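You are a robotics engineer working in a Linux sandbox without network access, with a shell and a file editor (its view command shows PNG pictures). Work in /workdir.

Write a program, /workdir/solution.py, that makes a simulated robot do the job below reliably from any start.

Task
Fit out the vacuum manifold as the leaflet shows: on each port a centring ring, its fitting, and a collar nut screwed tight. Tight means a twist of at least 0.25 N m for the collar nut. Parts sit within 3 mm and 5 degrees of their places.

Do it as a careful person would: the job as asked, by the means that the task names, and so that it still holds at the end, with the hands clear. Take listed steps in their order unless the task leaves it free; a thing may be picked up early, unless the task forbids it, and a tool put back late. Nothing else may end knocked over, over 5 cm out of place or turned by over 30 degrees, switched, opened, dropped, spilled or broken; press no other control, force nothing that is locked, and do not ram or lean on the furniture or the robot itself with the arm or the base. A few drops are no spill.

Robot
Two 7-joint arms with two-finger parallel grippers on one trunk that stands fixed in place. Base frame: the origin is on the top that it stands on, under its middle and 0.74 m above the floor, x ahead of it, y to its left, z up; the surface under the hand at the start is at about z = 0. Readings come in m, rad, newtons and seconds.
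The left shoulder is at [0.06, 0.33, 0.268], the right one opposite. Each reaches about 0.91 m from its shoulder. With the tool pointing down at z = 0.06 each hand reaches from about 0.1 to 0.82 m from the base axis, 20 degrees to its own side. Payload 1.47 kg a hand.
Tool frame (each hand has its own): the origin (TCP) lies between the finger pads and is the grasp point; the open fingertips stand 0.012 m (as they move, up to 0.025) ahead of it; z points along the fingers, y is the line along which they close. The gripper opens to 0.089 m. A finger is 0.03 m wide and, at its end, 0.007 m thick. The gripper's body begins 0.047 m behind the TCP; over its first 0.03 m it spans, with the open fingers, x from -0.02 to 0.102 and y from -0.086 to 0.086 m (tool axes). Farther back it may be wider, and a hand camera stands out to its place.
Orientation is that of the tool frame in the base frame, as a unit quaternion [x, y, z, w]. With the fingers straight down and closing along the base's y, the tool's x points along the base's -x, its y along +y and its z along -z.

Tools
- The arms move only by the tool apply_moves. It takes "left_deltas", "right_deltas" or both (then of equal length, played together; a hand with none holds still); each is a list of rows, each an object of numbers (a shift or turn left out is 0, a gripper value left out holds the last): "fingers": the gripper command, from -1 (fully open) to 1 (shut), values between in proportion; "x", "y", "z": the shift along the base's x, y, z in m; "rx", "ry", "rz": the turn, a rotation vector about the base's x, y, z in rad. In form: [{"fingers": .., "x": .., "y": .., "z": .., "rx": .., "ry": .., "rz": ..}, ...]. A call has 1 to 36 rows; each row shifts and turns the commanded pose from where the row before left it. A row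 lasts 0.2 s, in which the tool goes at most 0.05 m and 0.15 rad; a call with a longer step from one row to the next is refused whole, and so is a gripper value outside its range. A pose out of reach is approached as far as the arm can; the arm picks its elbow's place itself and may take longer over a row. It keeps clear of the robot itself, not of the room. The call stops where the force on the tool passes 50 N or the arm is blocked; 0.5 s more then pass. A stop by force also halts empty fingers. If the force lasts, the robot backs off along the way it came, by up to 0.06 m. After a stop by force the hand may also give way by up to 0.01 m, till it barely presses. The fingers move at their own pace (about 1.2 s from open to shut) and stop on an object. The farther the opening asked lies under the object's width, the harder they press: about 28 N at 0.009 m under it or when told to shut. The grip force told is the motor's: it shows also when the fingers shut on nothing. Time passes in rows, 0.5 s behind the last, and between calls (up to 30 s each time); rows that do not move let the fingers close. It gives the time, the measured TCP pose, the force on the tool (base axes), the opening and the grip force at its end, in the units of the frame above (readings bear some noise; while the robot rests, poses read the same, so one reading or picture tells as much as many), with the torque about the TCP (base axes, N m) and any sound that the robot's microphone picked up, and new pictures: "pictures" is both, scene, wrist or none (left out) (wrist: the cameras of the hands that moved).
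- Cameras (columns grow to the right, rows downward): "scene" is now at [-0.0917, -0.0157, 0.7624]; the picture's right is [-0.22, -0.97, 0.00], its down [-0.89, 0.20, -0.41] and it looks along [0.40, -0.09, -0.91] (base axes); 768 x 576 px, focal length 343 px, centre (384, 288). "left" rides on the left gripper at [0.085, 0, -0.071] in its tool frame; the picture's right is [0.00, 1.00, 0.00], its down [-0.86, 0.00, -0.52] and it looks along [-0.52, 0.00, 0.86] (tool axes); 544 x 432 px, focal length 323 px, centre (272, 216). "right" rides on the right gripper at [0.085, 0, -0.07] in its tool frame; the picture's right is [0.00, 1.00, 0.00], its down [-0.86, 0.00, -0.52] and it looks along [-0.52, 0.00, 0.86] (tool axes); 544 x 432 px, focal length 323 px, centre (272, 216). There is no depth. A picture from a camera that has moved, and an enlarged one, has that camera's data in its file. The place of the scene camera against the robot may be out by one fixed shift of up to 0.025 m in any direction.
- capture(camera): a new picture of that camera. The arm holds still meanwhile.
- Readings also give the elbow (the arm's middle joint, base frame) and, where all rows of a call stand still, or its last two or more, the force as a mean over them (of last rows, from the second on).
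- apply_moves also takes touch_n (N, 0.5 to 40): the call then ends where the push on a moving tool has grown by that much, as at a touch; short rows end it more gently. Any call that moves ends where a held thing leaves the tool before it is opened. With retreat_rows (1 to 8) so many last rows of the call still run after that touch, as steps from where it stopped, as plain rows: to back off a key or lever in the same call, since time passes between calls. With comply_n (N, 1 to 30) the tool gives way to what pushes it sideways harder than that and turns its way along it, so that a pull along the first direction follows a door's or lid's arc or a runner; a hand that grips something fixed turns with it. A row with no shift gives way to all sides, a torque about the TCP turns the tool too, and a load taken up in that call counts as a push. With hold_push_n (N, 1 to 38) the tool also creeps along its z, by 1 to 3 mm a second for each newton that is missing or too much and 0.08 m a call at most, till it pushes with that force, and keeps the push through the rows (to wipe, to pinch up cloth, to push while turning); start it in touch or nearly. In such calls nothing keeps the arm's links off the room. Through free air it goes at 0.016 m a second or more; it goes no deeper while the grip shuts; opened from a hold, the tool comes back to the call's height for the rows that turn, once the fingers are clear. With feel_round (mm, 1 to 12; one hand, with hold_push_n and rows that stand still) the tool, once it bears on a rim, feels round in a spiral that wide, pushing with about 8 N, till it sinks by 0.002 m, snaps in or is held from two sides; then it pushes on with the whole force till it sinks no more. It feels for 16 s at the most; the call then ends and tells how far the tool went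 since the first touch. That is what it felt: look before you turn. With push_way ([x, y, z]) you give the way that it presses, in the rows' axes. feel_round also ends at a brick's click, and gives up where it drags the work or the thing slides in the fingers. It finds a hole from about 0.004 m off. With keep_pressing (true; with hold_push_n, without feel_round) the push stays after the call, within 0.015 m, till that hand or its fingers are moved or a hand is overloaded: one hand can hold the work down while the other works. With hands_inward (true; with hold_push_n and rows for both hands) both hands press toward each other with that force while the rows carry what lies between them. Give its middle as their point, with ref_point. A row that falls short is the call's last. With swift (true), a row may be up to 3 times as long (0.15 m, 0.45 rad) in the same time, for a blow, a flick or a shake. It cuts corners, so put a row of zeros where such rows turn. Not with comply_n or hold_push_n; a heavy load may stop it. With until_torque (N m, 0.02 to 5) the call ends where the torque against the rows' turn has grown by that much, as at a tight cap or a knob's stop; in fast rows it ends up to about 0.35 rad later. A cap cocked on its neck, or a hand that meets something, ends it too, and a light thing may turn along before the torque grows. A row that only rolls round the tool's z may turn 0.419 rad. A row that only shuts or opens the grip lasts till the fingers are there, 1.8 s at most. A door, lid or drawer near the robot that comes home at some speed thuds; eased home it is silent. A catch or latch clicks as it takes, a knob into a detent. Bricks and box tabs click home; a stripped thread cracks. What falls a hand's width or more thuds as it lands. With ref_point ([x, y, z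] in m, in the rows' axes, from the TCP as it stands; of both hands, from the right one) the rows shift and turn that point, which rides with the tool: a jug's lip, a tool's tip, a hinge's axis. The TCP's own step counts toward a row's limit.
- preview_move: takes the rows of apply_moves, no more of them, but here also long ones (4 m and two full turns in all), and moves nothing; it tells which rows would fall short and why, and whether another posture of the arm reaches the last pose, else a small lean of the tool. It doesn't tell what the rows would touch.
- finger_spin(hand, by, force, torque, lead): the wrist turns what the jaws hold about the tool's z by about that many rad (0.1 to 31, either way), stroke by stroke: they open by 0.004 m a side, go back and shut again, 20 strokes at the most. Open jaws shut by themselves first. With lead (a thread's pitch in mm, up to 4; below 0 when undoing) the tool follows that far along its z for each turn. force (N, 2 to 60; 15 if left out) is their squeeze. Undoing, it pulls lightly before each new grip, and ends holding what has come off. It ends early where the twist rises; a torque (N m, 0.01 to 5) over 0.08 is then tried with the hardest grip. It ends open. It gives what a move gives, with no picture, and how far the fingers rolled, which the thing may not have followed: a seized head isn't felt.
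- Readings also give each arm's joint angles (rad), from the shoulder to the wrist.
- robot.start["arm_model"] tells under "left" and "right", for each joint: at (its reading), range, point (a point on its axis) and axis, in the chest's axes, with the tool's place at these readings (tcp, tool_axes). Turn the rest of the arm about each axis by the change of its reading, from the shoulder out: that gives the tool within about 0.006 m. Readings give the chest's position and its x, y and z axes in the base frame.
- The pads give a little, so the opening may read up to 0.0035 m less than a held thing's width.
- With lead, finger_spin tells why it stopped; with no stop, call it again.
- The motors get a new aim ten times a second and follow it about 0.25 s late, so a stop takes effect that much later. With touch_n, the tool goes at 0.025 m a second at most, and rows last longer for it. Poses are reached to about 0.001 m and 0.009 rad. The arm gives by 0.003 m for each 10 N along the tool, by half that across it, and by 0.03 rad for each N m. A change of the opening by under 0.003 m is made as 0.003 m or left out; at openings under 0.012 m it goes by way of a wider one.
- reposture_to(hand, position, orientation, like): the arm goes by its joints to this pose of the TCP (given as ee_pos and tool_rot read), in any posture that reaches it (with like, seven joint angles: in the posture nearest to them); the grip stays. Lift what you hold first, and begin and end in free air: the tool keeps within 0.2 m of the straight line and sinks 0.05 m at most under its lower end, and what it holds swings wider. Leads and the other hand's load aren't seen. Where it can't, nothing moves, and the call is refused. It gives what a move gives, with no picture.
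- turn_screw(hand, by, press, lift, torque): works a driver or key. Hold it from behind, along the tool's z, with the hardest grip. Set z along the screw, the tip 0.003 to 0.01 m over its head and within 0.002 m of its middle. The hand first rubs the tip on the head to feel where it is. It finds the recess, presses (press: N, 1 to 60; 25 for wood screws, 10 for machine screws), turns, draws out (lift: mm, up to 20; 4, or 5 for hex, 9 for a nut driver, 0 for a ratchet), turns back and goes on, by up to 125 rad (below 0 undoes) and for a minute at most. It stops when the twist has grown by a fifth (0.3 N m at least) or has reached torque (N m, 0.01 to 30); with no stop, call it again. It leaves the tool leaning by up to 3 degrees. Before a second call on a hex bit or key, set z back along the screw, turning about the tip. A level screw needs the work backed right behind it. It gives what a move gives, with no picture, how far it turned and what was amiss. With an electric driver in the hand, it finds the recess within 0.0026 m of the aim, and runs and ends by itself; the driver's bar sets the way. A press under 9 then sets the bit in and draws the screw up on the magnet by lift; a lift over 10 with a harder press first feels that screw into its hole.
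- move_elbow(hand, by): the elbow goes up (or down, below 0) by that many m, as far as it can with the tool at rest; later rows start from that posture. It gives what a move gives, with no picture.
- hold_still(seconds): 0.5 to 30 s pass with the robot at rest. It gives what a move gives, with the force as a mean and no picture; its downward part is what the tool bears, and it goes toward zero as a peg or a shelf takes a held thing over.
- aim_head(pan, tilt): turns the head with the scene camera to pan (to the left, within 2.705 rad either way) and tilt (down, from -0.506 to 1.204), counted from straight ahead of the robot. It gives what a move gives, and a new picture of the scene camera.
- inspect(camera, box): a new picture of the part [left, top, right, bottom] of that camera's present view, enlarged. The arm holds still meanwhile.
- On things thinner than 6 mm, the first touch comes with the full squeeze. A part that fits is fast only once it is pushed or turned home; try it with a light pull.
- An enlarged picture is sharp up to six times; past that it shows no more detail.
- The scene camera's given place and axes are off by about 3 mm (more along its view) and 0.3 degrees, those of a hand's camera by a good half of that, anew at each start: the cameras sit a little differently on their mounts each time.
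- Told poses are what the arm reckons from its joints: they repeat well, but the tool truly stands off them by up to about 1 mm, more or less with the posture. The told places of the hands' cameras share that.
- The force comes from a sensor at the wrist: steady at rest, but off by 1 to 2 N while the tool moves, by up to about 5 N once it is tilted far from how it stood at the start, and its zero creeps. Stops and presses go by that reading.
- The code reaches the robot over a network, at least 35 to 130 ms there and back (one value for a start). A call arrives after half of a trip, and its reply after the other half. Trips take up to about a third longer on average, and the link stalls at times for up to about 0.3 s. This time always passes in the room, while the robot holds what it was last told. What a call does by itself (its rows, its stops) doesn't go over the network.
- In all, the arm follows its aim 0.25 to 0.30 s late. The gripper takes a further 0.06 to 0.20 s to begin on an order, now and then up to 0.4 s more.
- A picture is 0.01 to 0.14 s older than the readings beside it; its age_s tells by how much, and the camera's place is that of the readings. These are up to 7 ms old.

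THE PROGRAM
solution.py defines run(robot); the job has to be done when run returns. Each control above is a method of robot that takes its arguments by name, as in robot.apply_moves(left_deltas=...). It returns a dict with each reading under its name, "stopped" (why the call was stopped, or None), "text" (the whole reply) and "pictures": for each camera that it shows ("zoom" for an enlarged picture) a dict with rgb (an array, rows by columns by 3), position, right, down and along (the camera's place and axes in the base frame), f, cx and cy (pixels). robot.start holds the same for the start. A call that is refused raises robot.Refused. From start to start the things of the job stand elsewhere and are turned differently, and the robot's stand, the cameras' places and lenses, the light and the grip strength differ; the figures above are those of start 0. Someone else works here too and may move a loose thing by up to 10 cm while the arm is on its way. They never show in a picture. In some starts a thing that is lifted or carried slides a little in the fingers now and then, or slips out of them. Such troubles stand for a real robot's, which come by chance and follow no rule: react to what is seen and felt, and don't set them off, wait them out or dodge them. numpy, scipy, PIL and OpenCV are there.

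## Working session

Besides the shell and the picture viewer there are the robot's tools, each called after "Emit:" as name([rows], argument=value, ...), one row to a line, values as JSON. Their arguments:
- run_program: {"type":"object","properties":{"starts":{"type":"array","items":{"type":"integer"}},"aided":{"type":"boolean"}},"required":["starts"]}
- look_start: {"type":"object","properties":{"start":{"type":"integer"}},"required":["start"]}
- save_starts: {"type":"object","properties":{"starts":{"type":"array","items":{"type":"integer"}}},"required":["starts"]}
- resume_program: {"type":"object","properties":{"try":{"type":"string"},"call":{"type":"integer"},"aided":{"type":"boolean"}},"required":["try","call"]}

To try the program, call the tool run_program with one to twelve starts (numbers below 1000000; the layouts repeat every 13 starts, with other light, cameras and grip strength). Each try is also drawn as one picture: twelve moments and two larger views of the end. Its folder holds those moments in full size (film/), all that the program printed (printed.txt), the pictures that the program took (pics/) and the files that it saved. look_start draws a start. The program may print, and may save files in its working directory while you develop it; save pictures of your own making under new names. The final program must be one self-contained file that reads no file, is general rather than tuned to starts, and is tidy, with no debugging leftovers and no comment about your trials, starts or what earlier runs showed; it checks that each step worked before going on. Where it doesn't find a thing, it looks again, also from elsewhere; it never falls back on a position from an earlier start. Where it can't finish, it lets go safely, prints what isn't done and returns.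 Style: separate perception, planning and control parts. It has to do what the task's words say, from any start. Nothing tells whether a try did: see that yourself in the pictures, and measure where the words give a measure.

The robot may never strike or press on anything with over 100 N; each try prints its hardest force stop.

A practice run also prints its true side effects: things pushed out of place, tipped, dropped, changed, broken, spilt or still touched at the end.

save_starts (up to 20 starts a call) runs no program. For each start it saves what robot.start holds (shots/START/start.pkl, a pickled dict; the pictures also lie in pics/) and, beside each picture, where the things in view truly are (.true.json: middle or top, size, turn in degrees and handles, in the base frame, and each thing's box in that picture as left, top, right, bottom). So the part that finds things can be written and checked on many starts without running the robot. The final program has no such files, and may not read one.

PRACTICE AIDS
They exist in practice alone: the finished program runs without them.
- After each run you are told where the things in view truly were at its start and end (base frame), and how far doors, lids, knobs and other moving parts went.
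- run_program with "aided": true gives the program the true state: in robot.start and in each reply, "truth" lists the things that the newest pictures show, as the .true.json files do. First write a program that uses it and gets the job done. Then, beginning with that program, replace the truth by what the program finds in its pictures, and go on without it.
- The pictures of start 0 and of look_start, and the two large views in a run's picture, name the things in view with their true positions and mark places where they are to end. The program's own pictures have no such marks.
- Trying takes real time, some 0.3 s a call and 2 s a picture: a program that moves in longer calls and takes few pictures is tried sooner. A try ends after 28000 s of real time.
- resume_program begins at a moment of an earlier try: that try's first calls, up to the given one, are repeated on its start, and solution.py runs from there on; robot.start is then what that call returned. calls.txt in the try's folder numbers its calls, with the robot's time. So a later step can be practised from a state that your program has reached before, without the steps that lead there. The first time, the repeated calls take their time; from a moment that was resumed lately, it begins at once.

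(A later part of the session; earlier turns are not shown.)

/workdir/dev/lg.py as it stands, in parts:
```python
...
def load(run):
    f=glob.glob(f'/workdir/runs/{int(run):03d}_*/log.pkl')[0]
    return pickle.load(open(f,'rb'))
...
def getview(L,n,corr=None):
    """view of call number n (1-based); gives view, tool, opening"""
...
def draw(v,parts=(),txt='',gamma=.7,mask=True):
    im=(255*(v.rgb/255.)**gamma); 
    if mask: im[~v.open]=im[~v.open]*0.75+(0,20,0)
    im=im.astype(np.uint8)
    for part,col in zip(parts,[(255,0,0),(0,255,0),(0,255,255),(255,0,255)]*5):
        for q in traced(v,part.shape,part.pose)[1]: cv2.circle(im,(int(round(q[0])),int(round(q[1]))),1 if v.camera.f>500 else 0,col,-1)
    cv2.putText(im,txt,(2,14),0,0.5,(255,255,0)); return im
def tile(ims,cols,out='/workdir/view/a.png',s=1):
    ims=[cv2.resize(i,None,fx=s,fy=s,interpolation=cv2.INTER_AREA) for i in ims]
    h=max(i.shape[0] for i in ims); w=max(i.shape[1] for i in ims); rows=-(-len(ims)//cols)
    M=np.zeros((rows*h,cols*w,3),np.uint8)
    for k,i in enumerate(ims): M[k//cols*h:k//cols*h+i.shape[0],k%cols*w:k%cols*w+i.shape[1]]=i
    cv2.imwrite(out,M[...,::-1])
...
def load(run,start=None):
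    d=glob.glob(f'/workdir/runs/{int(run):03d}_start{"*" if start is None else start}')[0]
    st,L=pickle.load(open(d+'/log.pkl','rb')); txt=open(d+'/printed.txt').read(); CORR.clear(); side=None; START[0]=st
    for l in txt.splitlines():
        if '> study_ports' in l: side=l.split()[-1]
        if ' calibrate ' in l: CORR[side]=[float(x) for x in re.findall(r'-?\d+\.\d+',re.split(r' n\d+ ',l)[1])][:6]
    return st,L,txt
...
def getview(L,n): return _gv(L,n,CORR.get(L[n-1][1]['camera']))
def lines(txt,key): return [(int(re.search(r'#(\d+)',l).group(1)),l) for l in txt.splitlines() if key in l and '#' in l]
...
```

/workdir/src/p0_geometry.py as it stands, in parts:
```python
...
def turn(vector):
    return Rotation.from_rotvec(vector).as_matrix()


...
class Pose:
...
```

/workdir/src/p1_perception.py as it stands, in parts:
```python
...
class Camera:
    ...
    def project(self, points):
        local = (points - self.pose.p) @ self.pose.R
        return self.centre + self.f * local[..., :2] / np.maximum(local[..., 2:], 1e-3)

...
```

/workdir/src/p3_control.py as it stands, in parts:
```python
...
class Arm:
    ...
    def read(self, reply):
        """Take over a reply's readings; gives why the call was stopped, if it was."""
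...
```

```bash
cd /workdir && cat src/p4*.py; cat build.sh dev/wrap.py
```

```text
# ======================================================================================
# The job: rings, fittings and nuts, in the leaflet's order
# ======================================================================================

TIGHT = 0.45  # N m, with a margin over the 0.25 that is asked for
MOST_STEPS = 120


class Stuck(Exception):
    """The job cannot be finished."""


class NoWay(Mishap):
    """No hand can get to a goal."""


class Job:
    """One arm works at a time, while the other rests out of its way."""

    def __init__(self, robot):
        self.robot, self.scene = robot, Scene()
        self.arms = [Arm(robot, side) for side in ("left", "right")]
        self.arm = None
        self.resting = set()
        self.shunned = []  # tool poses that were of no use for the part at hand
        self.barred = None  # likewise, an arm
        self.unchecked = set()  # ports on which something may have changed
        self.tightened = set()

    @property
    def manifold(self):
        return self.scene.manifold

    @property
    def fitters(self):
        """The arms that can work on the manifold, less one that found no way to the port at hand."""
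        arms = [arm for arm in self.arms if arm.eye.calibrated]
        return [arm for arm in arms if arm is not self.barred] or arms

    def undone(self):
        if not self.manifold or not self.manifold.names:
            return ["all rings, fittings and nuts"]
        return [f"the {shape.name} on {self.manifold.names[port]}" for port, shape in self.manifold.missing()]

    def work(self):
        for self.arm in self.arms:
            self.look()
        for _ in range(MOST_STEPS):
            try:
                self.step()
            except (Mishap, self.robot.Refused) as mishap:
                print(f"Trying again: {mishap}.")
                self.back_off()
            if not self.undone():
                return
        raise Stuck("too many steps went wrong")

    def step(self):
        """Do the one thing that comes next, as things now stand."""
        if not self.manifold:
            self.find_manifold()
        elif not self.manifold.names or not self.fitters:
            self.study_manifold()
        elif self.arm.load:
            self.deliver(*self.manifold.missing()[0])
        elif self.unchecked:
            self.check(min(self.unchecked))
        elif strays := [part for part in self.scene.loose if self.manifold.port_under(part) is not None]:
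            self.clear_up(strays[0])
        else:
            self.fetch(self.manifold.missing()[0][1])

    # ---- getting about

    def travel(self, arm, pose, opening=None, onward=()):
        """Take the arm to the pose, if there is a clear way there and on through `onward`."""
        room = Room(self.scene)
        hand = gripper_points(round(1000 * max(arm.opening, opening or 0)))
        if arm.load:
            hand = np.concatenate([hand, arm.load.hull])
        arm.raise_elbow()
        routes = (plan_route(arm.reach, arm.stance, pose, room, hand, slanted) for slanted in (False, True))
        route = next((route for route in routes if route and arm.can_follow([*route, *onward])), None)
        if not route:
            return False
        self.resting.discard(arm)
        for blind, leg in itertools.groupby(route, lambda tool: room.risk(tool @ hand) > 0.02):
            if arm.move(list(leg), opening=opening, **{"touch_n": 8} if blind else {}):
                self.shunned.append(pose)
                raise Mishap("the hand met something on its way")
        return True

    def rest(self, arm):
        if arm not in self.resting and self.travel(arm, arm.reach.resting_place(arm.stance[5])):
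            self.resting.add(arm)

    def approach(self, goals, opening):
        """Go to the stand-off of the best goal that can be reached; gives that goal."""
        for goal in ranked(list(goals), Room(self.scene), opening, self.shunned):
            for other in self.arms:
                if other is not goal.arm:
                    self.rest(other)
            self.arm = goal.arm
            if self.travel(goal.arm, goal.standoff, None if goal.arm.load else opening, [goal.pose]):
                return goal
        raise NoWay("there is no clear way for the hand")

    def back_off(self):
        """After a mishap, lift the hand clear and put down its load, if that is still held."""
        arm = self.arm
        with suppress(Mishap, self.robot.Refused):
            self.check_load()
            if arm.load and self.on_thread(arm.held):
                arm.release(NUT.width + JAW_PLAY)
            lowest = (arm.held.hull if arm.load else arm.tool @ gripper_points(round(1000 * arm.opening)))[:, 2].min()
            tops = [block.hull[:, 2].max() for block in self.scene.blocks() if norm(level(block.middle - arm.tool.p)) < 0.06]
            if (lack := max([SENSOR.height, *tops]) + 0.01 - lowest) > 0:
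                arm.rise_to(arm.tool.p[2] + lack, touch_n=10)
            self.look()
            if arm.load:
                self.set_down(arm)
        self.check_load()

    # ---- looking

    def look(self):
        view = self.arm.look().without([self.arm.held.hull] if self.arm.load else [])
        self.scene.observe(view, self.arm.magnify)
        return view

    def look_around(self, point, spread):
        """Look from where most of the unsearched bench round this point shows."""
        bench_map = self.scene.map
        chance = bench_map.unsearched * np.exp(-(norm(bench_map.cells - level(point)) / spread) ** 2)
        goals = [goal for arm in self.arms for goal in vantages(arm, bench_map, chance, 0.2 * (arm is not self.arm))]
        self.shunned.append(self.approach(goals, FULL_OPENING).pose)
        self.look()

    def find_manifold(self):
        ahead = 0.35 * heading(self.robot.start["head pan, tilt"][0])
        for spread in np.linspace(0.12, 0.5, 16):
            self.look_around(next((port.middle for port in self.scene.ports if port.merit > CERTAIN), ahead), spread)
            if self.manifold:
                return
        raise Stuck("the manifold is nowhere to be seen")

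    def study_manifold(self):
        arms = [arm for arm in self.arms if all(arm.reach.serves(self.manifold.home(port, PORT)) for port in PORTS)]
        if not arms:
            raise Stuck("the manifold is out of reach")
        for arm in arms[::-1]:
            self.study_ports(arm)

    def study_ports(self, arm):
        """See the ports from all round, to read their labels and to calibrate the arm's camera."""
        manifold, sightings = self.manifold, []
        for height, roll in ((0.2, 2.1), (0.27, 0.7), (0.17, -0.7), (0.23, -2.1)):
            with suppress(NoWay):
                self.shunned.append(self.approach(overlooks(arm, manifold.pose.p, height, roll), FULL_OPENING).pose)
                view = self.look()
                manifold.read_labels(view)
                for port in PORTS:
                    seen = manifold.match(view, port, PORT)
                    if seen.merit > PLAUSIBLE and view.shows(seen.hull).all():
                        mark = manifold.pose.inverse() @ manifold.home(port, PORT).middle
                        sightings.append((view.camera.pose, mark, seen.middle))
        if len(sightings) > 2 * len(PORTS):
            manifold.pose = arm.eye.calibrate(sightings, manifold.pose)

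    def find(self, shape):
        """The loose parts of this shape, after a search for as many as should be about."""
        scene, count = self.scene, sum(wanted is shape for _, wanted in self.manifold.missing())
        for look in range(24):
            if len(scene.parts(shape)) >= count:
                scene.astray.pop(shape, None)
                return scene.parts(shape)
            if scene.parts(shape) and look >= 8:
                return scene.parts(shape)
            if look == 12:
                scene.lose(self.manifold.home(1, shape))
            if shape in scene.astray:
                self.look_around(scene.astray[shape], 0.1 + 0.02 * look)
            else:
                self.look_around(self.manifold.pose.p, 0.3 + 0.02 * look)
        raise Stuck(f"no {shape.name} is to be seen")

    def confirm(self, part, view):
        """Measure the part anew, as it may have been moved since it was last seen."""
        seen = best_match(view, part.shape, [part.pose])
        if seen.merit < PLAUSIBLE:
            self.lose(part)
            raise Mishap(f"the {part.shape.name} is no longer where it was")
        part.pose = seen.pose

    def lose(self, part):
        """Have the part looked for, also on the ports if it was up near them."""
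        self.scene.lose(part)
        if part.middle[2] > PORT_TOP and norm(level(part.middle - self.manifold.pose.p)) < 0.25:
            self.unchecked |= set(PORTS) - self.tightened

    def check_load(self):
        """Give up the load as lost if it can be neither felt nor seen between the fingers."""
        arm = self.arm
        if arm.load and not arm.still_holds() and find_held(arm.look(), arm.tool, arm.load, arm.opening).support < 0.7:
            self.lose(arm.held)
            arm.load = None

    def check(self, port):
        """See what lies on top on the port, and whether it is home."""
        arm, manifold = self.arm if self.arm in self.fitters else self.fitters[0], self.manifold
        layers = manifold.layers(port)
        homes = [manifold.home(port, shape) for shape in layers[:len(manifold.stacks[port]) + 1]]
        for roll in (None, arm.stance[5], -1.5, 0.0, 1.5):
            if roll is not None:
                self.approach(overlooks(arm, homes[0].middle, 0.21, roll), FULL_OPENING)
            elif norm(level(arm.tool.p - homes[0].middle)) > 0.02 or arm.tool.p[2] < homes[-1].middle[2] + 0.06:
                continue
            seen = manifold.uppermost(arm.magnify(np.concatenate([home.hull for home in homes])), port)
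            if seen.merit > CERTAIN:
                break
        else:
            raise Stuck(f"what lies on {manifold.names[port]} cannot be made out")
        layer = layers.index(seen.shape)
        for gone in manifold.stack(port)[layer + 1:]:
            self.scene.lose(gone)
        self.scene.loose = [part for part in self.scene.loose if manifold.port_under(part) != port]
        seated = norm(seen.middle - homes[layer].middle) < 0.004 and seen.tilt < 0.04
        if seated and (seen.shape is not NUT or port in self.tightened):
            manifold.stacks[port] = layers[:layer + 1]
            self.shunned, self.barred = [], None
        else:
            manifold.stacks[port] = layers[:layer]
            self.scene.loose.append(seen)
        self.unchecked.discard(port)

    # ---- handling

    def fetch(self, shape):
        """Pick up a part of this shape, or else the one that stands in the fingers' way."""
        parts = self.find(shape)
        try:
            self.pick_up(parts)
        except NoWay:
            gaps = {other: min(norm(other.middle - part.middle) for part in parts)
                    for other in self.scene.loose if other not in parts}
            if min(gaps.values(), default=1) > 0.08:
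                raise Stuck(f"no hand can get at the {shape.name}") from None
            self.pick_up([min(gaps, key=gaps.get)])

    def pick_up(self, parts):
        """Pick up the handiest of these like parts, with an arm that can fit it if that can be done."""
        shape, planned = parts[0].shape, {part: part.middle for part in parts}
        opening = shape.width + JAW_PLAY
        goal = self.approach((goal for arm in self.arms for part in parts for goal in grasps(
            part, arm, (arm not in self.fitters) + 0.15 * (arm is not self.arm) + 0.2 * norm(part.middle - arm.tool.p))), opening)
        arm, part = goal.arm, goal.target
        self.confirm(part, self.look())
        grasp, standoff = (pose.shifted(part.middle - planned[part]) for pose in (goal.pose, goal.standoff))
        if Room(self.scene).gap(grasp @ gripper_points(round(1000 * opening)), part) < 0.001:
            raise Mishap("something is in the fingers' way")
        arm.move([standoff], pace=0.02)
        try:
            if arm.move([grasp], touch_n=5):
                self.shunned.append(grasp)
                raise Mishap("the hand met something on its way down")
            self.confirm(part, arm.look())
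            if not arm.grip(part):
                self.shunned.append(grasp)
                arm.release(opening)
                raise Mishap(f"the fingers did not get hold of the {shape.name}")
            self.scene.forget(part)
        finally:
            arm.move([standoff], pace=0.02)

    def deliver(self, port, shape):
        """Put the load on the port if it is wanted there and well held, or else down on the bench."""
        arm = self.arm
        if arm not in self.fitters:
            self.set_down(self.fitters[0])
        elif arm.load.shape is not shape or angle_between(arm.load.pose.axis, -Z) > 0.15:
            self.set_down(arm)
        else:
            try:
                self.put_on(port)
            except NoWay:
                self.barred = arm
                self.set_down(self.fitters[0])

    def set_down(self, taker):
        """Put the load on a free spot of the bench, to be gripped afresh."""
        arm = self.arm
        opening = arm.load.shape.width + JAW_PLAY
        goal = self.approach(set_downs(arm, Room(self.scene), taker), opening)
        if not arm.move([goal.pose.shifted(Z * 0.006)], touch_n=4):
            arm.move([goal.pose.shifted(-Z * 0.001)], pace=0.0015, touch_n=3)
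        self.lose(arm.held)
        arm.release(opening)
        arm.move([goal.standoff], pace=0.02)
        self.look()

    def put_on(self, port):
        """Lower the load onto the port and let go of it there."""
        arm, shape = self.arm, self.arm.load.shape
        home, below = self.manifold.home(port, shape), self.manifold.stack(port)[-1]
        hover = self.approach(placings(arm, arm.load, home, below), shape.width + JAW_PLAY).standoff
        self.unchecked.add(port)
        for _ in range(3):
            if self.lower_onto(self.line_up(port, below)):
                arm.release(shape.width + JAW_PLAY)
                arm.rise_to(hover.p[2])
                return
            if arm.rise_to(hover.p[2], touch_n=8):
                break
        raise Mishap(f"the {shape.name} would not go down on its seat")

    def line_up(self, port, below):
        """Measure the load and the part that it goes on in one picture; gives that part."""
        arm = self.arm
        view = arm.magnify(np.concatenate([arm.held.hull, below.hull]))
        load = find_held(view, arm.tool, arm.load, arm.opening)
        if load.support < 0.5 or not arm.grips(load.shape):
            raise Mishap(f"the {load.shape.name} is not properly between the fingers")
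        arm.load = load
        if angle_between(load.pose.axis, -Z) > 0.2:
            raise Mishap(f"the {load.shape.name} has swung round between the fingers")
        view = view.without([arm.held.hull])
        seen = self.manifold.match(view, port, below.shape)
        if seen.merit < PLAUSIBLE or match_freely(view, seen).tilt > 0.07:
            raise Mishap(f"the {below.shape.name} does not sit as it should")
        return seen

    def lower_onto(self, below):
        """Lower the load by touch until it all but rests on the part below; tells whether it got there."""
        arm, shape = self.arm, self.arm.load.shape
        attitude = swing(arm.held.pose.axis, Z) @ arm.tool.R

        def with_foot_at(height):
            return Pose(level(below.middle) + Z * height - attitude @ arm.load.pose.p, attitude)

        clear = with_foot_at(below.hull[:, 2].max() + 0.004)
        if arm.move([clear], touch_n=3):
            return False
        arm.settle(clear)
        if shape is NUT:
            if not arm.move([with_foot_at(SEAT[NUT] + THREAD_LENGTH + 0.007)], touch_n=3):
                arm.move([with_foot_at(SEAT[NUT] + THREAD_LENGTH)], pace=0.001, touch_n=3)
            return self.on_thread(arm.held)
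        arm.move([with_foot_at(SEAT[shape] + 0.001)], pace=0.001, touch_n=3)
        return arm.held.pose.p[2] < SEAT[shape] + 0.0028

    def on_thread(self, part):
        """Whether the part is a nut that is so far down on a port that the thread may hold it."""
        return part.shape is NUT and self.manifold.port_under(part) is not None and part.pose.p[2] < PORT_TOP + 0.015

    def clear_up(self, part):
        """Deal with a part that lies on a port and is not home: screw it down or take it off again."""
        port = self.manifold.port_under(part)
        offset = part.middle - self.manifold.home(port, part.shape).middle
        if port in self.tightened:
            self.turn_nut(port, part, -1)
        elif part.shape is NUT and norm(level(offset)) < 0.004 and offset[2] < THREAD_LENGTH + 0.005 and part.tilt < 0.06:
            self.turn_nut(port, part, 1)
        else:
            self.pick_up([part])

    def turn_nut(self, port, nut, sense):
        """Screw the nut on this port down until it is tight, or, with sense -1, off its thread."""
        arm = self.arm if self.arm in self.fitters else self.fitters[0]
        gripped = Part(NUT, Pose(Z * (fingertip(NUT.width) - NUT.overlap) + NUT.waist, DOWN))
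        home = self.manifold.home(port, NUT)
        home.pose = home.pose.shifted(Z * np.clip((nut.middle - home.middle)[2], 0, THREAD_LENGTH))
        goal = self.approach(placings(arm, gripped, home, self.manifold.stack(port)[-1]), NUT.width + JAW_PLAY)
        self.unchecked.add(port)
        try:
            if arm.move([goal.pose], touch_n=5):
                raise Mishap("the hand met something on its way down")
            arm.settle(goal.pose)
            self.tightened.discard(port)
            if sense < 0:
                arm.spin(-25.0, 2 * TIGHT)
                arm.release(NUT.width + JAW_PLAY)
            elif any(arm.spin(25.0, TIGHT) for _ in range(3)):
                self.tightened.add(port)
        finally:
            arm.rise_to(goal.standoff.p[2])

    def finish(self):
        """Put down what is still held, and take both hands clear."""
        for arm in sorted(self.arms, key=lambda arm: arm is not self.arm):
            with suppress(Mishap, self.robot.Refused):
                if arm.load:
                    self.set_down(arm)
                self.rest(arm)


def run(robot):
    job = Job(robot)
    try:
        job.work()
    except (Stuck, Mishap, robot.Refused) as reason:
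        print(f"Stopped: {reason}.")
    finally:
        job.finish()
        print(f"Not done: {', '.join(job.undone())}." if job.undone() else "The manifold is fitted out.")
#!/bin/bash
# build.sh [final]  : final file, or with the development wrapper (+ extra files)
cd /workdir
python3 - "$@" <<'PY'
import sys,glob
s="\n\n".join(open(f).read() for f in sorted(glob.glob('src/p*.py')))
open('dev/clean.py','w').write(s)
if sys.argv[1:]!=['final']: s+=open('dev/wrap.py').read()+"".join(open(f).read() for f in sys.argv[1:])
compile(s,'solution.py','exec'); open('solution.py','w').write(s); print(len(s.splitlines()),'lines')
PY


# ---------------- development wrapper (not part of the final file)
import pickle, time, traceback
_LOG = []; _T = [0.0]; _TRUTH = {}
def _mm(v): return np.round(np.asarray(v) * 1000, 1).tolist()
def _fmt(a):
    if isinstance(a, Part): return f"<{a.shape.name.split()[-1]} {_mm(a.pose.p)} ax{np.round(a.pose.axis, 3).tolist()} l{a.likeness:.2f} s{a.support:.2f}>"
    if isinstance(a, Shape): return a.name.split()[-1]
    if isinstance(a, Arm): return a.side
    if isinstance(a, Goal): return f"<goal {a.arm.side} {_mm(a.pose.p)} st{np.round(a.arm.reach.stance(a.pose), 2).tolist()} c{a.cost:.2f}>"
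    if isinstance(a, Pose): return f"<pose {_mm(a.p)}>"
    if isinstance(a, (bool, np.bool_, int, str)) or a is None: return str(a)
    if isinstance(a, float): return f"{a:.4f}"
    if isinstance(a, (list, tuple)) and len(a) < 5: return "[" + ",".join(map(_fmt, a)) + "]"
    return "."
def _trace(owner, name, before=False, extra=None):
    f = globals().get(name) if owner is None else getattr(owner, name, None)
    if f is None: return
    def g(*a, **k):
        args = " ".join(s for s in map(_fmt, a) if s != ".")
        if before: print(f"[{_T[0]:.0f} #{len(_LOG)}] > {name} {args}")
        t = time.process_time(); r = f(*a, **k); t = time.process_time() - t
        if not before: print(f"[{_T[0]:.0f} #{len(_LOG)}]    {name} {args} -> {_fmt(r)} {extra(*a) if extra else ''}" + (f" cpu{t:.1f}" if t > 2 else ""))
        return r
    if owner is None: globals()[name] = g
    else: setattr(owner, name, g)
def _st(arm): return f"tcp{_mm(arm.tool.p)} F{arm.force.tolist()} op{arm.opening} sq{arm.squeeze}" + (f" held{_fmt(arm.held)}" if arm.load else "")
for _n in ("pick_up", "set_down", "put_on", "turn_nut", "study_ports", "back_off", "finish", "lose"): _trace(Job, _n, True)
_trace(Job, "approach"); _trace(Job, "line_up"); _trace(Job, "lower_onto", extra=lambda j, *a: _st(j.arm))
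_trace(Job, "inspect"); _trace(Job, "confirm")
_trace(Arm, "grip", extra=lambda a, *b: _st(a)); _trace(Arm, "spin", extra=lambda a, *b: _st(a))
_trace(None, "find_held"); _trace(Manifold, "uppermost", extra=lambda m, v, p: f"home{_mm(m.home(p, PORT).middle[:2])}")
_trace(Eye, "calibrate", extra=lambda e, s, f: f"n{len(s)} {_mm(e.correction.p)} {_mm(rotation_vector(e.correction.R))}")
_SEEN = set()
def _news(job, *a):
    now = set(job.scene.loose); s = " ".join(["+" + _fmt(p) for p in now - _SEEN] + ["-" + _fmt(p.shape) for p in _SEEN - now])
    _SEEN.clear(); _SEEN.update(now); return s
_trace(Job, "look", extra=_news)
class _Proxy:
    def __init__(s, robot): s._r = robot; s.Refused = robot.Refused; s.start = {k: v for k, v in robot.start.items() if k != "truth"}
    def __getattr__(s, name):
        def call(**k):
            try: r = getattr(s._r, name)(**k)
            except s.Refused as e:
                print("   REFUSED", name, e); _LOG.append((name, k, str(e))); raise
            keep = dict(r)
            if r.get("pictures"): keep["pictures"] = {c: {**p, "rgb": cv2.imencode(".png", p["rgb"])[1]} for c, p in r["pictures"].items()}
            if name != "preview_move": keep["text"] = r["text"][-400:]
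            _LOG.append((name, k, keep)); _T[0] = r.get("time_s", _T[0])
            if r.get("stopped") and "as was asked" not in r["stopped"]: print(f"[{_T[0]:.0f} #{len(_LOG)}]    STOP", name, r["stopped"])
            for key in r:
                if "sound" in key or "heard" in key or key in ("fingers rolled", "strokes"): print(f"[{_T[0]:.0f} #{len(_LOG)}]      {key}: {r[key]}")
            if name == "preview_move" and "every row" not in r["text"]: print("      PREVIEW", r["text"][:230].replace("\n", " "))
            return {a: b for a, b in r.items() if a != "truth"}
        return call
_run = run
def run(robot):
    proxy = _Proxy(robot); t = time.time()
    try: _run(proxy)
    except Exception: print(traceback.format_exc())
    finally:
        print(f"sim {_T[0]} real {time.time() - t:.0f} cpu {time.process_time():.0f} calls {len(_LOG)} pics {sum(n in ('capture', 'inspect') for n, _, _ in _LOG)}")
        if type(robot).__name__ != "Replay": pickle.dump((proxy.start, _LOG), open("log.pkl", "wb"))
```

```bash
cd /workdir && cat dev/ed.py dev/lg.py dev/dry.py dev/drops.py; ls runs | tail -20; df -h . | tail -1
```

```text
class Ed:
    def __init__(s,f): s.f='/workdir/src/'+f; s.s=open(s.f).read()
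    def rep(s,a,b):
        assert s.s.count(a)==1,(s.s.count(a),a); s.s=s.s.replace(a,b); s.save()
    def between(s,a,b,new):
        assert s.s.count(a)==1,(s.s.count(a),a); i=s.s.index(a); j=s.s.index(b,i+1) if b else len(s.s); s.s=s.s[:i]+new+s.s[j:]; s.save()
    def save(s): open(s.f,'w').write(s.s)
G,P,N,C,J=(Ed(f) for f in('p0_geometry.py','p1_perception.py','p2_planning.py','p3_control.py','p4_job.py'))
import sys,json,pickle,time,glob
sys.path.insert(0,'/workdir/dev'); from clean import *; import clean as S
def load(run):
    f=glob.glob(f'/workdir/runs/{int(run):03d}_*/log.pkl')[0]
    return pickle.load(open(f,'rb'))
def state(L,n):
    for k in range(n-1,-1,-1):
        if isinstance(L[k][2],dict) and 'left_ee_pos' in L[k][2]: return L[k][2]
    return START[0]
START=[None]
def toolof(st,c): return Pose(np.array(st[c+'_ee_pos']),Rotation.from_quat(st[c+'_tool_rot']).as_matrix())
def pic(L,n):
    name,k,r=L[n-1]; p=dict(next(iter(r['pictures'].values()))); p['rgb']=cv2.imdecode(p['rgb'],1); return p
def getview(L,n,corr=None):
    """view of call number n (1-based); gives view, tool, opening"""
    name,k,r=L[n-1]; c=k['camera']; st=state(L,n); eye=Eye()
    if corr is not None: eye.correction=Pose(np.array(corr[:3])/1000,turn(np.array(corr[3:])/1000))
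    for j in range(n,0,-1):
        if L[j-1][0]=='capture' and L[j-1][1]['camera']==c:
            b=bench_colour(pic(L,j)['rgb'])
            if b is not None: eye.bench=b; break
    return eye.view(pic(L,n),toolof(st,c),st[c+'_opening'],True),toolof(st,c),st[c+'_opening']
def draw(v,parts=(),txt='',gamma=.7,mask=True):
    im=(255*(v.rgb/255.)**gamma); 
    if mask: im[~v.open]=im[~v.open]*0.75+(0,20,0)
    im=im.astype(np.uint8)
    for part,col in zip(parts,[(255,0,0),(0,255,0),(0,255,255),(255,0,255)]*5):
        for q in traced(v,part.shape,part.pose)[1]: cv2.circle(im,(int(round(q[0])),int(round(q[1]))),1 if v.camera.f>500 else 0,col,-1)
    cv2.putText(im,txt,(2,14),0,0.5,(255,255,0)); return im
def tile(ims,cols,out='/workdir/view/a.png',s=1):
    ims=[cv2.resize(i,None,fx=s,fy=s,interpolation=cv2.INTER_AREA) for i in ims]
    h=max(i.shape[0] for i in ims); w=max(i.shape[1] for i in ims); rows=-(-len(ims)//cols)
    M=np.zeros((rows*h,cols*w,3),np.uint8)
    for k,i in enumerate(ims): M[k//cols*h:k//cols*h+i.shape[0],k%cols*w:k%cols*w+i.shape[1]]=i
    cv2.imwrite(out,M[...,::-1])
def truth(L,n,name=None,near=None,r=0.05):
    return [(t['name'],t['centre'],t['tilt']) for t in L[n-1][2].get('truth',[]) if (name is None or name in t['name']) and (near is None or norm(level(np.array(t['centre'])-near))<r)]
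def mm(v): return np.round(np.asarray(v)*1000,1).tolist()
def fmt(a): return f"<{a.shape.name.split()[-1]} {mm(a.pose.p)} ax{np.round(a.pose.axis, 3).tolist()} l{a.likeness:.2f} s{a.support:.2f}>"
import re
def load(run,start=None):
    d=glob.glob(f'/workdir/runs/{int(run):03d}_start{"*" if start is None else start}')[0]
    st,L=pickle.load(open(d+'/log.pkl','rb')); txt=open(d+'/printed.txt').read(); CORR.clear(); side=None; START[0]=st
    for l in txt.splitlines():
        if '> study_ports' in l: side=l.split()[-1]
        if ' calibrate ' in l: CORR[side]=[float(x) for x in re.findall(r'-?\d+\.\d+',re.split(r' n\d+ ',l)[1])][:6]
    return st,L,txt
CORR={}
_gv=getview
def getview(L,n): return _gv(L,n,CORR.get(L[n-1][1]['camera']))
def lines(txt,key): return [(int(re.search(r'#(\d+)',l).group(1)),l) for l in txt.splitlines() if key in l and '#' in l]
SH={s.name.split()[-1]:s for s in (*LOOSE_SHAPES,PORT)}
def parts_in(l): return [Part(SH[m[0]],Pose(np.array(eval(m[1]))/1000,swing(Z,unit(np.array(eval(m[2])))))) for m in re.findall(r'<(\w+) (\[[^\]]*\]) ax(\[[^\]]*\])',l)]
def show(L,a,b,side):
    for n in range(a,b+1):
        name,k,r=L[n-1]
        if name=='preview_move': continue
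        rows=k.get(side+'_deltas',[])
        print(n,name,len(rows),mm([sum(x.get(c,0) for x in rows) for c in 'xyz']),{a:b for a,b in k.items() if 'deltas' not in a and a!='box'},r.get('time_s'),r.get(side+'_ee_pos'),r.get(side+'_ft_force'),r.get(side+'_opening'),(r['stopped'] or '')[:75],[(t['name'][-6:],t['centre'],t['tilt']) for t in r.get('truth',[]) if t['centre'][2]>0.07 and t['name'] in [s.name for s in LOOSE_SHAPES] and norm(level(np.array(t['centre'])-state(L,n)[side+'_ee_pos']))<0.03])
# planning smoke test: which bench places can be picked from, without the robot
exec(open('/workdir/dev/lg.py').read())
class R:
    class Refused(Exception): pass
def mkjob(s,man):
    r=R(); r.start=pickle.load(open(f'/workdir/shots/{s}/start.pkl','rb')); job=Job(r)
    job.scene.map.ceiling[:]=0; job.scene.manifold=Manifold(Pose(np.array(man))); return job
if __name__=='__main__':
    job=mkjob(12,[0.26,-0.408,0]); p=Part(NUT,Pose(np.array([0.196,-0.421,0]))); job.scene.loose=[p]
    for stacks in ([PORT],[PORT,RING,SENSOR],[PORT,RING,SENSOR,NUT]):
        job.manifold.stacks=[stacks]*3; room=Room(job.scene)
        for a in job.arms:
            gs=list(grasps(p,a,0)); ok=[g for g in gs if np.isfinite(a.reach.strain(g.pose)+a.reach.strain(g.standoff))]
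            hand=gripper_points(64); res=[]
            for g in ok:
                pts=(g.pose@hand+np.linspace(0,g.standoff.p-g.pose.p,4)[:,None]).reshape(-1,3)
                d=[b.distance(pts).min() for b in room.blocks]; d[5]=1; res.append((round(min(d)*1000,1),int(np.argmin(d)),np.round(a.reach.stance(g.pose)[3:],2).tolist()))
            print(len(stacks),a.side,len(gs),len(ok),sorted(res)[::-1][:3])
exec(open('/workdir/dev/lg.py').read())
names=[s.name for s in LOOSE_SHAPES]
for d in sorted(sum((glob.glob(f'/workdir/runs/{int(r):03d}_start*') for r in sys.argv[1:]),[])):
    run,s=d.split('/')[-1].split('_start'); st,L,txt=load(run,s)
    grips=lines(txt,'   grip ')
    for n,l in lines(txt,'left the tool'):
        g,gl=[x for x in grips if x[0]<=n][-1]; side=gl.split()[3]; r=L[n-1][2]; p=parts_in(gl)[0]
        rows=L[n-1][1][side+'_deltas']; k=int(re.search(r'row (\d+)',l).group(1))
        got=[(x[0],x[1]) for x in lines(txt,'+<'+p.shape.name.split()[-1]) if x[0]>n][:1]
        print(run,s,side,p.shape.name,'#',n,'dt %.1f'%(r['time_s']-L[g-1][2]['time_s']),'row',k,'/',len(rows),mm([rows[max(k-2,0)].get(c,0) for c in 'xyz']),'tcp',r[side+'_ee_pos'],'->',[(t[1],t[2]) for t in truth(L,n+2,p.shape.name,np.array(r[side+'_ee_pos']),0.15)],'found',[(a,fmt([q for q in parts_in(b) if q.shape is p.shape][0])[:-13]) for a,b in got])
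    for n,l in lines(txt,'find_held'):
        a,b=parts_in(l)[:2]
        if (norm(a.middle-b.middle)>0.0016 or angle_between(a.pose.axis,b.pose.axis)>0.02) and float(l.split(' s')[-1][:4])>0.55: print('   slide',run,s,n,l[l.index('> <')+2:].replace('l1.00 ','')[:150])
005_start0
006_start0
007_start9
009_start0
010_start0
010_start1
010_start2
010_start3
011_start0
011_start1
011_start10
011_start11
011_start12
011_start3
011_start4
011_start5
011_start6
011_start7
011_start8
011_start9
/dev/vda        252G  2.6G   79G   4% /
```

```bash
cd /workdir && ls runs/011_start12 runs/011_start12/film | head -40; ls runs/011_start12/pics | wc -l; cat shots/12/pics/*scene.true.json | python3 -c "
import json,sys
d=json.load(sys.stdin)
print(type(d))
for t in (d if isinstance(d,list) else d.get('things',d)): print(t)
"; tail -30 runs/011_start12/printed.txt | cut -c1-260
```

```text
runs/011_start12:
calls.txt
film
film.png
log.pkl
pics
printed.txt
solution.py

runs/011_start12/film:
00_0s.png
01_29s.png
02_54s.png
03_78s.png
04_106s.png
05_136s.png
06_166s.png
07_209s.png
08_262s.png
09_327s.png
10_457s.png
11_598s.png
174
<class 'dict'>
{'name': 'centring ring', 'centre': [0.442, -0.124, 0.007], 'size': [0.036, 0.036, 0.014], 'yaw': 45.0, 'tilt': 0, 'foot_top_z': [0.0, 0.014], 'box': [241, 270, 257, 283]}
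{'name': 'vent plug', 'centre': [0.145, -0.173, 0.024], 'size': [0.036, 0.036, 0.047], 'yaw': -38.0, 'tilt': 0, 'foot_top_z': [0.0, 0.047], 'box': [336, 338, 353, 359]}
{'name': 'centring ring', 'centre': [0.367, -0.146, 0.007], 'size': [0.036, 0.036, 0.014], 'yaw': 59.0, 'tilt': 0, 'foot_top_z': [0.0, 0.014], 'box': [267, 284, 282, 298]}
{'name': 'vacuum sensor', 'centre': [0.216, -0.223, 0.026], 'size': [0.036, 0.036, 0.052], 'yaw': -79.0, 'tilt': 0, 'foot_top_z': [0.0, 0.052], 'box': [333, 300, 349, 322]}
{'name': 'centring ring', 'centre': [0.13, -0.061, 0.007], 'size': [0.036, 0.036, 0.014], 'yaw': -97.0, 'tilt': 0, 'foot_top_z': [0.0, 0.014], 'box': [297, 383, 316, 401]}
{'name': 'hose nozzle', 'centre': [0.325, -0.322, 0.024], 'size': [0.036, 0.036, 0.048], 'yaw': 44.0, 'tilt': 0, 'foot_top_z': [0.0, 0.048], 'box': [337, 247, 351, 267]}
{'name': 'collar nut', 'centre': [0.372, -0.584, 0.013], 'size': [0.05, 0.05, 0.026], 'yaw': -154.0, 'tilt': 0, 'foot_top_z': [0.0, 0.026]}
{'name': 'collar nut', 'centre': [0.085, -0.571, 0.013], 'size': [0.05, 0.05, 0.026], 'yaw': 155.0, 'tilt': 0, 'foot_top_z': [0.0, 0.026], 'box': [475, 248, 498, 271]}
{'name': 'collar nut', 'centre': [0.195, -0.419, 0.013], 'size': [0.05, 0.05, 0.026], 'yaw': -56.0, 'tilt': 0, 'foot_top_z': [0.0, 0.026]}
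{'name': 'thermometer pocket', 'centre': [0.138, -0.769, 0.05], 'size': [0.024, 0.024, 0.084], 'yaw': -90.0, 'tilt': 0, 'foot_top_z': [0.008, 0.092]}
{'name': 'stem thermometer', 'centre': [0.2, -0.769, 0.049], 'size': [0.034, 0.034, 0.09], 'yaw': -90.0, 'tilt': 0, 'foot_top_z': [0.004, 0.094]}
{'name': 'leaflet', 'centre': [0.539, 0.172, 0.133], 'size': [0.42, 0.193, 0.265], 'yaw': -90.0, 'tilt': 0, 'foot_top_z': [0.0, 0.265], 'box': [0, 180, 217, 430]}
{'name': 'stirrer gland', 'centre': [0.262, -0.769, 0.077], 'size': [0.026, 0.026, 0.046], 'yaw': -90.0, 'tilt': 0, 'foot_top_z': [0.054, 0.1]}
{'name': 'hand nut', 'centre': [0.26, 0.126, 0.084], 'size': [0.03, 0.03, 0.017], 'yaw': -90.0, 'tilt': 0, 'foot_top_z': [0.075, 0.092], 'box': [161, 390, 181, 409]}
{'name': 'scrap tray', 'centre': [0.29, -0.013, 0.018], 'size': [0.13, 0.11, 0.035], 'yaw': -90.0, 'tilt': 0, 'foot_top_z': [0.0, 0.035], 'box': [199, 312, 282, 390]}
{'name': 'pump cover', 'centre': [0.26, 0.172, 0.077], 'size': [0.114, 0.054, 0.021], 'yaw': -90.0, 'tilt': 0, 'foot_top_z': [0.066, 0.087], 'box': [116, 388, 187, 453]}
[457 #284]      strokes: 3
[457 #284]    spin right 25.0000 0.4500 -> True tcp[260.3, -317.7, 95.4] F[0.2, -0.3, 0.8] op0.0736 sq0.0
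[459 #286]    uppermost 0 -> <nut [260.3, -317.0, 66.0] ax[0.0, -0.005, 1.0] l0.77 s0.93> home[260.4, -317.8]
[459 #286] > pick_up [<nut [84.5, -570.0, 0.0] ax[0.0, 0.0, 1.0] l0.95 s0.86>,<nut [196.5, -421.2, 0.0] ax[0.0, 0.0, 1.0] l0.86 s0.88>]
[464 #288]    approach 0.0640 -> <goal right [84.5, -570.0, 29.6] st[-1.47, 0.24, 0.03, 0.0, 0.0, -1.15] c0.07> 
[464 #289]    look  -> . -nut
[464 #289]    confirm <nut [85.4, -570.7, 0.0] ax[0.0, 0.0, 1.0] l0.95 s0.86> -> None 
[468 #292]    confirm <nut [85.4, -570.7, 0.0] ax[0.0, 0.0, 1.0] l0.95 s0.86> -> None 
[470 #293]    grip right <nut [85.3, -570.8, 0.0] ax[0.0, 0.0, 1.0] l0.95 s0.86> -> True tcp[85.3, -570.9, 29.4] F[0.2, -0.7, 0.9] op0.0493 sq27.6 held<nut [85.4, -570.9, 0.0] ax[0.0, 0.0, 1.0] l1.00 s1.00>
[472 #294] > put_on 1
[475 #296]    approach 0.0640 -> <goal right [260.7, -407.9, 96.4] st[-0.37, 0.22, 0.1, 0.0, 0.0, -1.2] c0.00> 
[475 #297]    find_held <pose [260.8, -407.7, 214.0]> <nut [-0.1, 0.0, 29.4] ax[0.0, 0.0, -1.0] l1.00 s1.00> 0.0493 -> <nut [0.3, 0.1, 29.4] ax[0.0, -0.0, -1.0] l1.00 s0.77> 
[475 #297]    line_up 1 <sensor [260.7, -407.8, 82.0] ax[0.0, 0.0, 1.0] l1.00 s1.00> -> <sensor [260.4, -408.0, 82.0] ax[0.0, 0.0, 1.0] l0.88 s0.93> 
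[486 #303]    lower_onto <sensor [260.4, -408.0, 82.0] ax[0.0, 0.0, 1.0] l0.88 s0.93> -> True tcp[260.3, -407.8, 102.8] F[2.6, -1.3, -3.6] op0.0493 sq27.3 held<nut [260.3, -408.1, 73.4] ax[-0.003, -0.0, 1.0] l1.00 s1.00>
[490 #306]    uppermost 1 -> <nut [260.8, -407.3, 72.2] ax[-0.002, -0.004, 1.0] l0.76 s0.92> home[260.7, -407.8]
[490 #306] > turn_nut 1 <nut [260.8, -407.3, 72.2] ax[-0.002, -0.004, 1.0] l0.76 s0.92> 1
[492 #308]    approach 0.0640 -> <goal right [260.7, -407.8, 101.8] st[-0.37, 0.22, 0.1, 0.0, 0.0, -1.2] c0.00> 
[566 #311]      fingers rolled: 17.628
[566 #311]      strokes: 7
[566 #311]    spin right 25.0000 0.4500 -> False tcp[260.2, -408.0, 96.2] F[0.5, -0.2, 0.6] op0.0736 sq0.1
[591 #312]    STOP finger_spin the twist at the wrist rose to the torque asked for
[591 #312]      fingers rolled: 1.571
[591 #312]      strokes: 3
[591 #312]    spin right 25.0000 0.4500 -> True tcp[260.6, -408.3, 95.5] F[0.3, -0.4, 0.7] op0.0739 sq0.0
[593 #314]    uppermost 1 -> <nut [260.8, -407.1, 66.2] ax[0.002, -0.004, 1.0] l0.80 s0.90> home[260.7, -407.8]
[593 #314] > pick_up [<nut [196.5, -421.2, 0.0] ax[0.0, 0.0, 1.0] l0.86 s0.88>]
Stopped: no hand can get at the collar nut.
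[593 #314] > finish 
Not done: the collar nut on HOSE.
sim 597.6 real 635 cpu 32 calls 316 pics 84
```

```bash
cd /workdir && cat > /tmp/a.py <<'E'
exec(open('/workdir/dev/lg.py').read())
st,L,txt=load(11,12)
print([l for l in txt.splitlines() if 'calibrate' in l or 'study' in l])
for n,l in lines(txt,' look ')[:14]: print(n,l[:200])
for n in range(len(L),0,-1):
    t=[t for t in (L[n-1][2].get('truth',[]) if isinstance(L[n-1][2],dict) else []) if 'manifold' in t['name']]
    if t: print(t); break
ns=[n for n,l in lines(txt,' look ')][2:8]
tile([draw(getview(L,n)[0],txt=str(n),mask=False) for n in ns],3)
E
python3 /tmp/a.py
```

```text
['[23 #21] > study_ports right', '[48 #36]    calibrate <pose [259.2, -407.1, 0.0]> -> <pose [260.7, -407.8, 0.0]> n10 [2.3, -0.6, 1.8] [-0.3, 0.2, -0.6]']
3 [0 #3]    look  -> . +<ring [442.1, -121.2, -0.0] ax[0.0, 0.0, 1.0] l0.86 s0.92> +<ring [367.5, -143.1, -0.0] ax[0.0, 0.0, 1.0] l0.82 s0.93>
8 [0 #8]    look  -> . +<nut [373.6, -586.5, 0.0] ax[0.0, 0.0, 1.0] l0.98 s0.88> +<nut [85.5, -573.5, 0.0] ax[0.0, 0.0, 1.0] l0.95 s0.86> +<nut [194.6, -421.6, 0.0] ax[0.0, 0.0, 1.0] l0.86 s0.88>
17 [15 #17]    look  -> . +<sensor [218.6, -220.7, -0.0] ax[0.0, 0.0, 1.0] l0.91 s0.94> +<ring [131.3, -58.3, 0.0] ax[0.0, 0.0, 1.0] l0.98 s0.97> +<plug [147.0, -171.4, -0.0] ax[0.0, 0.0, 1.0] l0.97 s0.8
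21 [23 #21]    look  -> . 
24 [29 #24]    look  -> . 
28 [36 #28]    look  -> . 
32 [42 #32]    look  -> . 
36 [48 #36]    look  -> . 
40 [54 #40]    look  -> . 
58 [77 #58]    look  -> . -ring
77 [106 #77]    look  -> . -ring
93 [121 #93]    look  -> . +<ring [408.1, -114.2, 0.0] ax[0.0, 0.0, 1.0] l0.88 s0.99> +<ring [277.4, -291.9, 19.7] ax[0.96, -0.013, -0.278] l0.95 s0.49> -ring cpu2.1
106 [136 #106]    look  -> . 
125 [166 #125]    look  -> . -ring
```

View /workdir/view/a.png

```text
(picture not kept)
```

```bash
cd /workdir && bash build.sh && python3 dev/dry.py; python3 - <<'E'
import json,glob
for s in (0,12):
  for f in glob.glob(f'/workdir/shots/{s}/pics/*.true.json'):
    d=json.load(open(f))
    for t in d['things']:
        if 'manif' in t['name']: print(s,t)
E
```

```text
1711 lines
1 left 612 118 [(np.float64(-7.7), 3, [-0.38, -0.32, -0.88]), (np.float64(-7.7), 3, [-0.38, -0.32, -0.88]), (np.float64(-8.4), 3, [-0.18, -0.98, -0.18])]
1 right 612 237 [(np.float64(1.2), 3, [-0.1, 0.23, 0.43]), (np.float64(1.2), 3, [-0.1, 0.23, 0.43]), (np.float64(0.5), 1, [-0.06, 0.24, 0.25])]
3 left 612 118 [(np.float64(-13.0), 3, [-0.35, -0.94, -0.36]), (np.float64(-13.0), 3, [-0.38, -0.32, -0.88]), (np.float64(-14.2), 2, [-0.58, -0.48, 2.26])]
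3 right 612 237 [(np.float64(0.3), 0, [0.92, -0.39, 1.17]), (np.float64(0.3), 0, [0.92, -0.39, -1.97]), (np.float64(0.0), 0, [1.0, -0.05, 1.52])]
4 left 612 118 [(np.float64(-18.0), 3, [-0.35, -0.94, -0.36]), (np.float64(-18.0), 3, [-0.38, -0.32, -0.88]), (np.float64(-19.2), 2, [-0.58, -0.48, 2.26])]
4 right 612 237 [(np.float64(0.3), 0, [0.92, -0.39, 1.17]), (np.float64(0.3), 0, [0.92, -0.39, -1.97]), (np.float64(0.0), 0, [1.0, -0.05, 1.52])]
```

```bash
cd /workdir && cat dev/kin.py | head -40; cat > /tmp/a.py <<'E'
exec(open('/workdir/dev/lg.py').read())
st,L,txt=load(11,12)
print(st['arm_model']['right']['range'])
M=Pose(np.array([0.2607,-0.4078,0]),turn(Z*0.003))
def seg(a,b): return np.linspace(np.array(a)/1000,np.array(b)/1000,60)
def circ(y,r,z): t=np.linspace(0,6.28,80); return np.c_[r*np.cos(t),y+0*t,z+r*np.sin(t)]/1000
pts=[(seg((x,-130,6),(x,130,6)),(255,0,0)) for x in(-35,35)]+[(seg((-35,y,6),(35,y,6)),(255,0,0)) for y in(-130,130)]
pts+=[(circ(y,20,38),(0,255,0)) for y in(-60,-30,30,60)]+[(circ(y,27,38),(255,0,255)) for y in(-122,122)]
ims=[]
for n in (24,28,32,36):
    v=getview(L,n)[0]; im=cv2.resize(draw(v,txt=str(n),mask=False),None,fx=1.6,fy=1.6,interpolation=cv2.INTER_CUBIC)
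    for p,c in pts:
        for q in (v.camera.project(M@p)+.5)*1.6-.5: cv2.circle(im,(int(round(q[0])),int(round(q[1]))),1,c,-1)
    ims.append(im)
tile(ims,2)
E
python3 /tmp/a.py
```

```text
class Kin:
    def __init__(s,model,chest):
        s.at=np.array(model['at']); s.lo,s.hi=np.array(model['range']).T
        s.point=np.array(model['point'])+chest; s.axis=np.array(model['axis']); s.axis/=np.linalg.norm(s.axis,axis=1)[:,None]
        s.tcp=np.array(model['tcp'])+chest; s.tool=Rot.from_matrix(np.array(model['tool_axes']).T).as_matrix()
    def fk(s,q):
        T=Rot.from_rotvec(s.axis*(q-s.at)[:,None]).as_matrix()
        R=np.eye(3); t=np.zeros(3); P=[];A=[]
        for i in range(7):
            P.append(R@s.point[i]+t); A.append(R@s.axis[i])
            t=t+R@(s.point[i]-T[i]@s.point[i]); R=R@T[i]
        return R@s.tcp+t,R@s.tool,np.array(P),np.array(A)
    def ik(s,p,Rt,q,n=60,hold=None):
        q=np.array(q,float)
        for k in range(n):
            x,R,P,A=s.fk(q); e=np.r_[p-x,0.3*Rot.from_matrix(Rt@R.T).as_rotvec()]
            if np.linalg.norm(e)<1e-4: return q
            J=np.r_[np.cross(A,x-P).T,0.3*A.T]
            if hold is not None: J[:,hold]=0
            d=J.T@np.linalg.solve(J@J.T+1e-4*np.eye(6),e); d*=min(1,0.4/abs(d).max())
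            q=np.clip(q+d,s.lo,s.hi)
        return None
[[-3.05433, 3.05433], [-2.02458, 2.05949], [-3.05433, 3.05433], [-0.05236, 3.15905], [-3.05433, 3.05433], [-1.65806, 3.10669], [-3.05433, 3.05433]]
```

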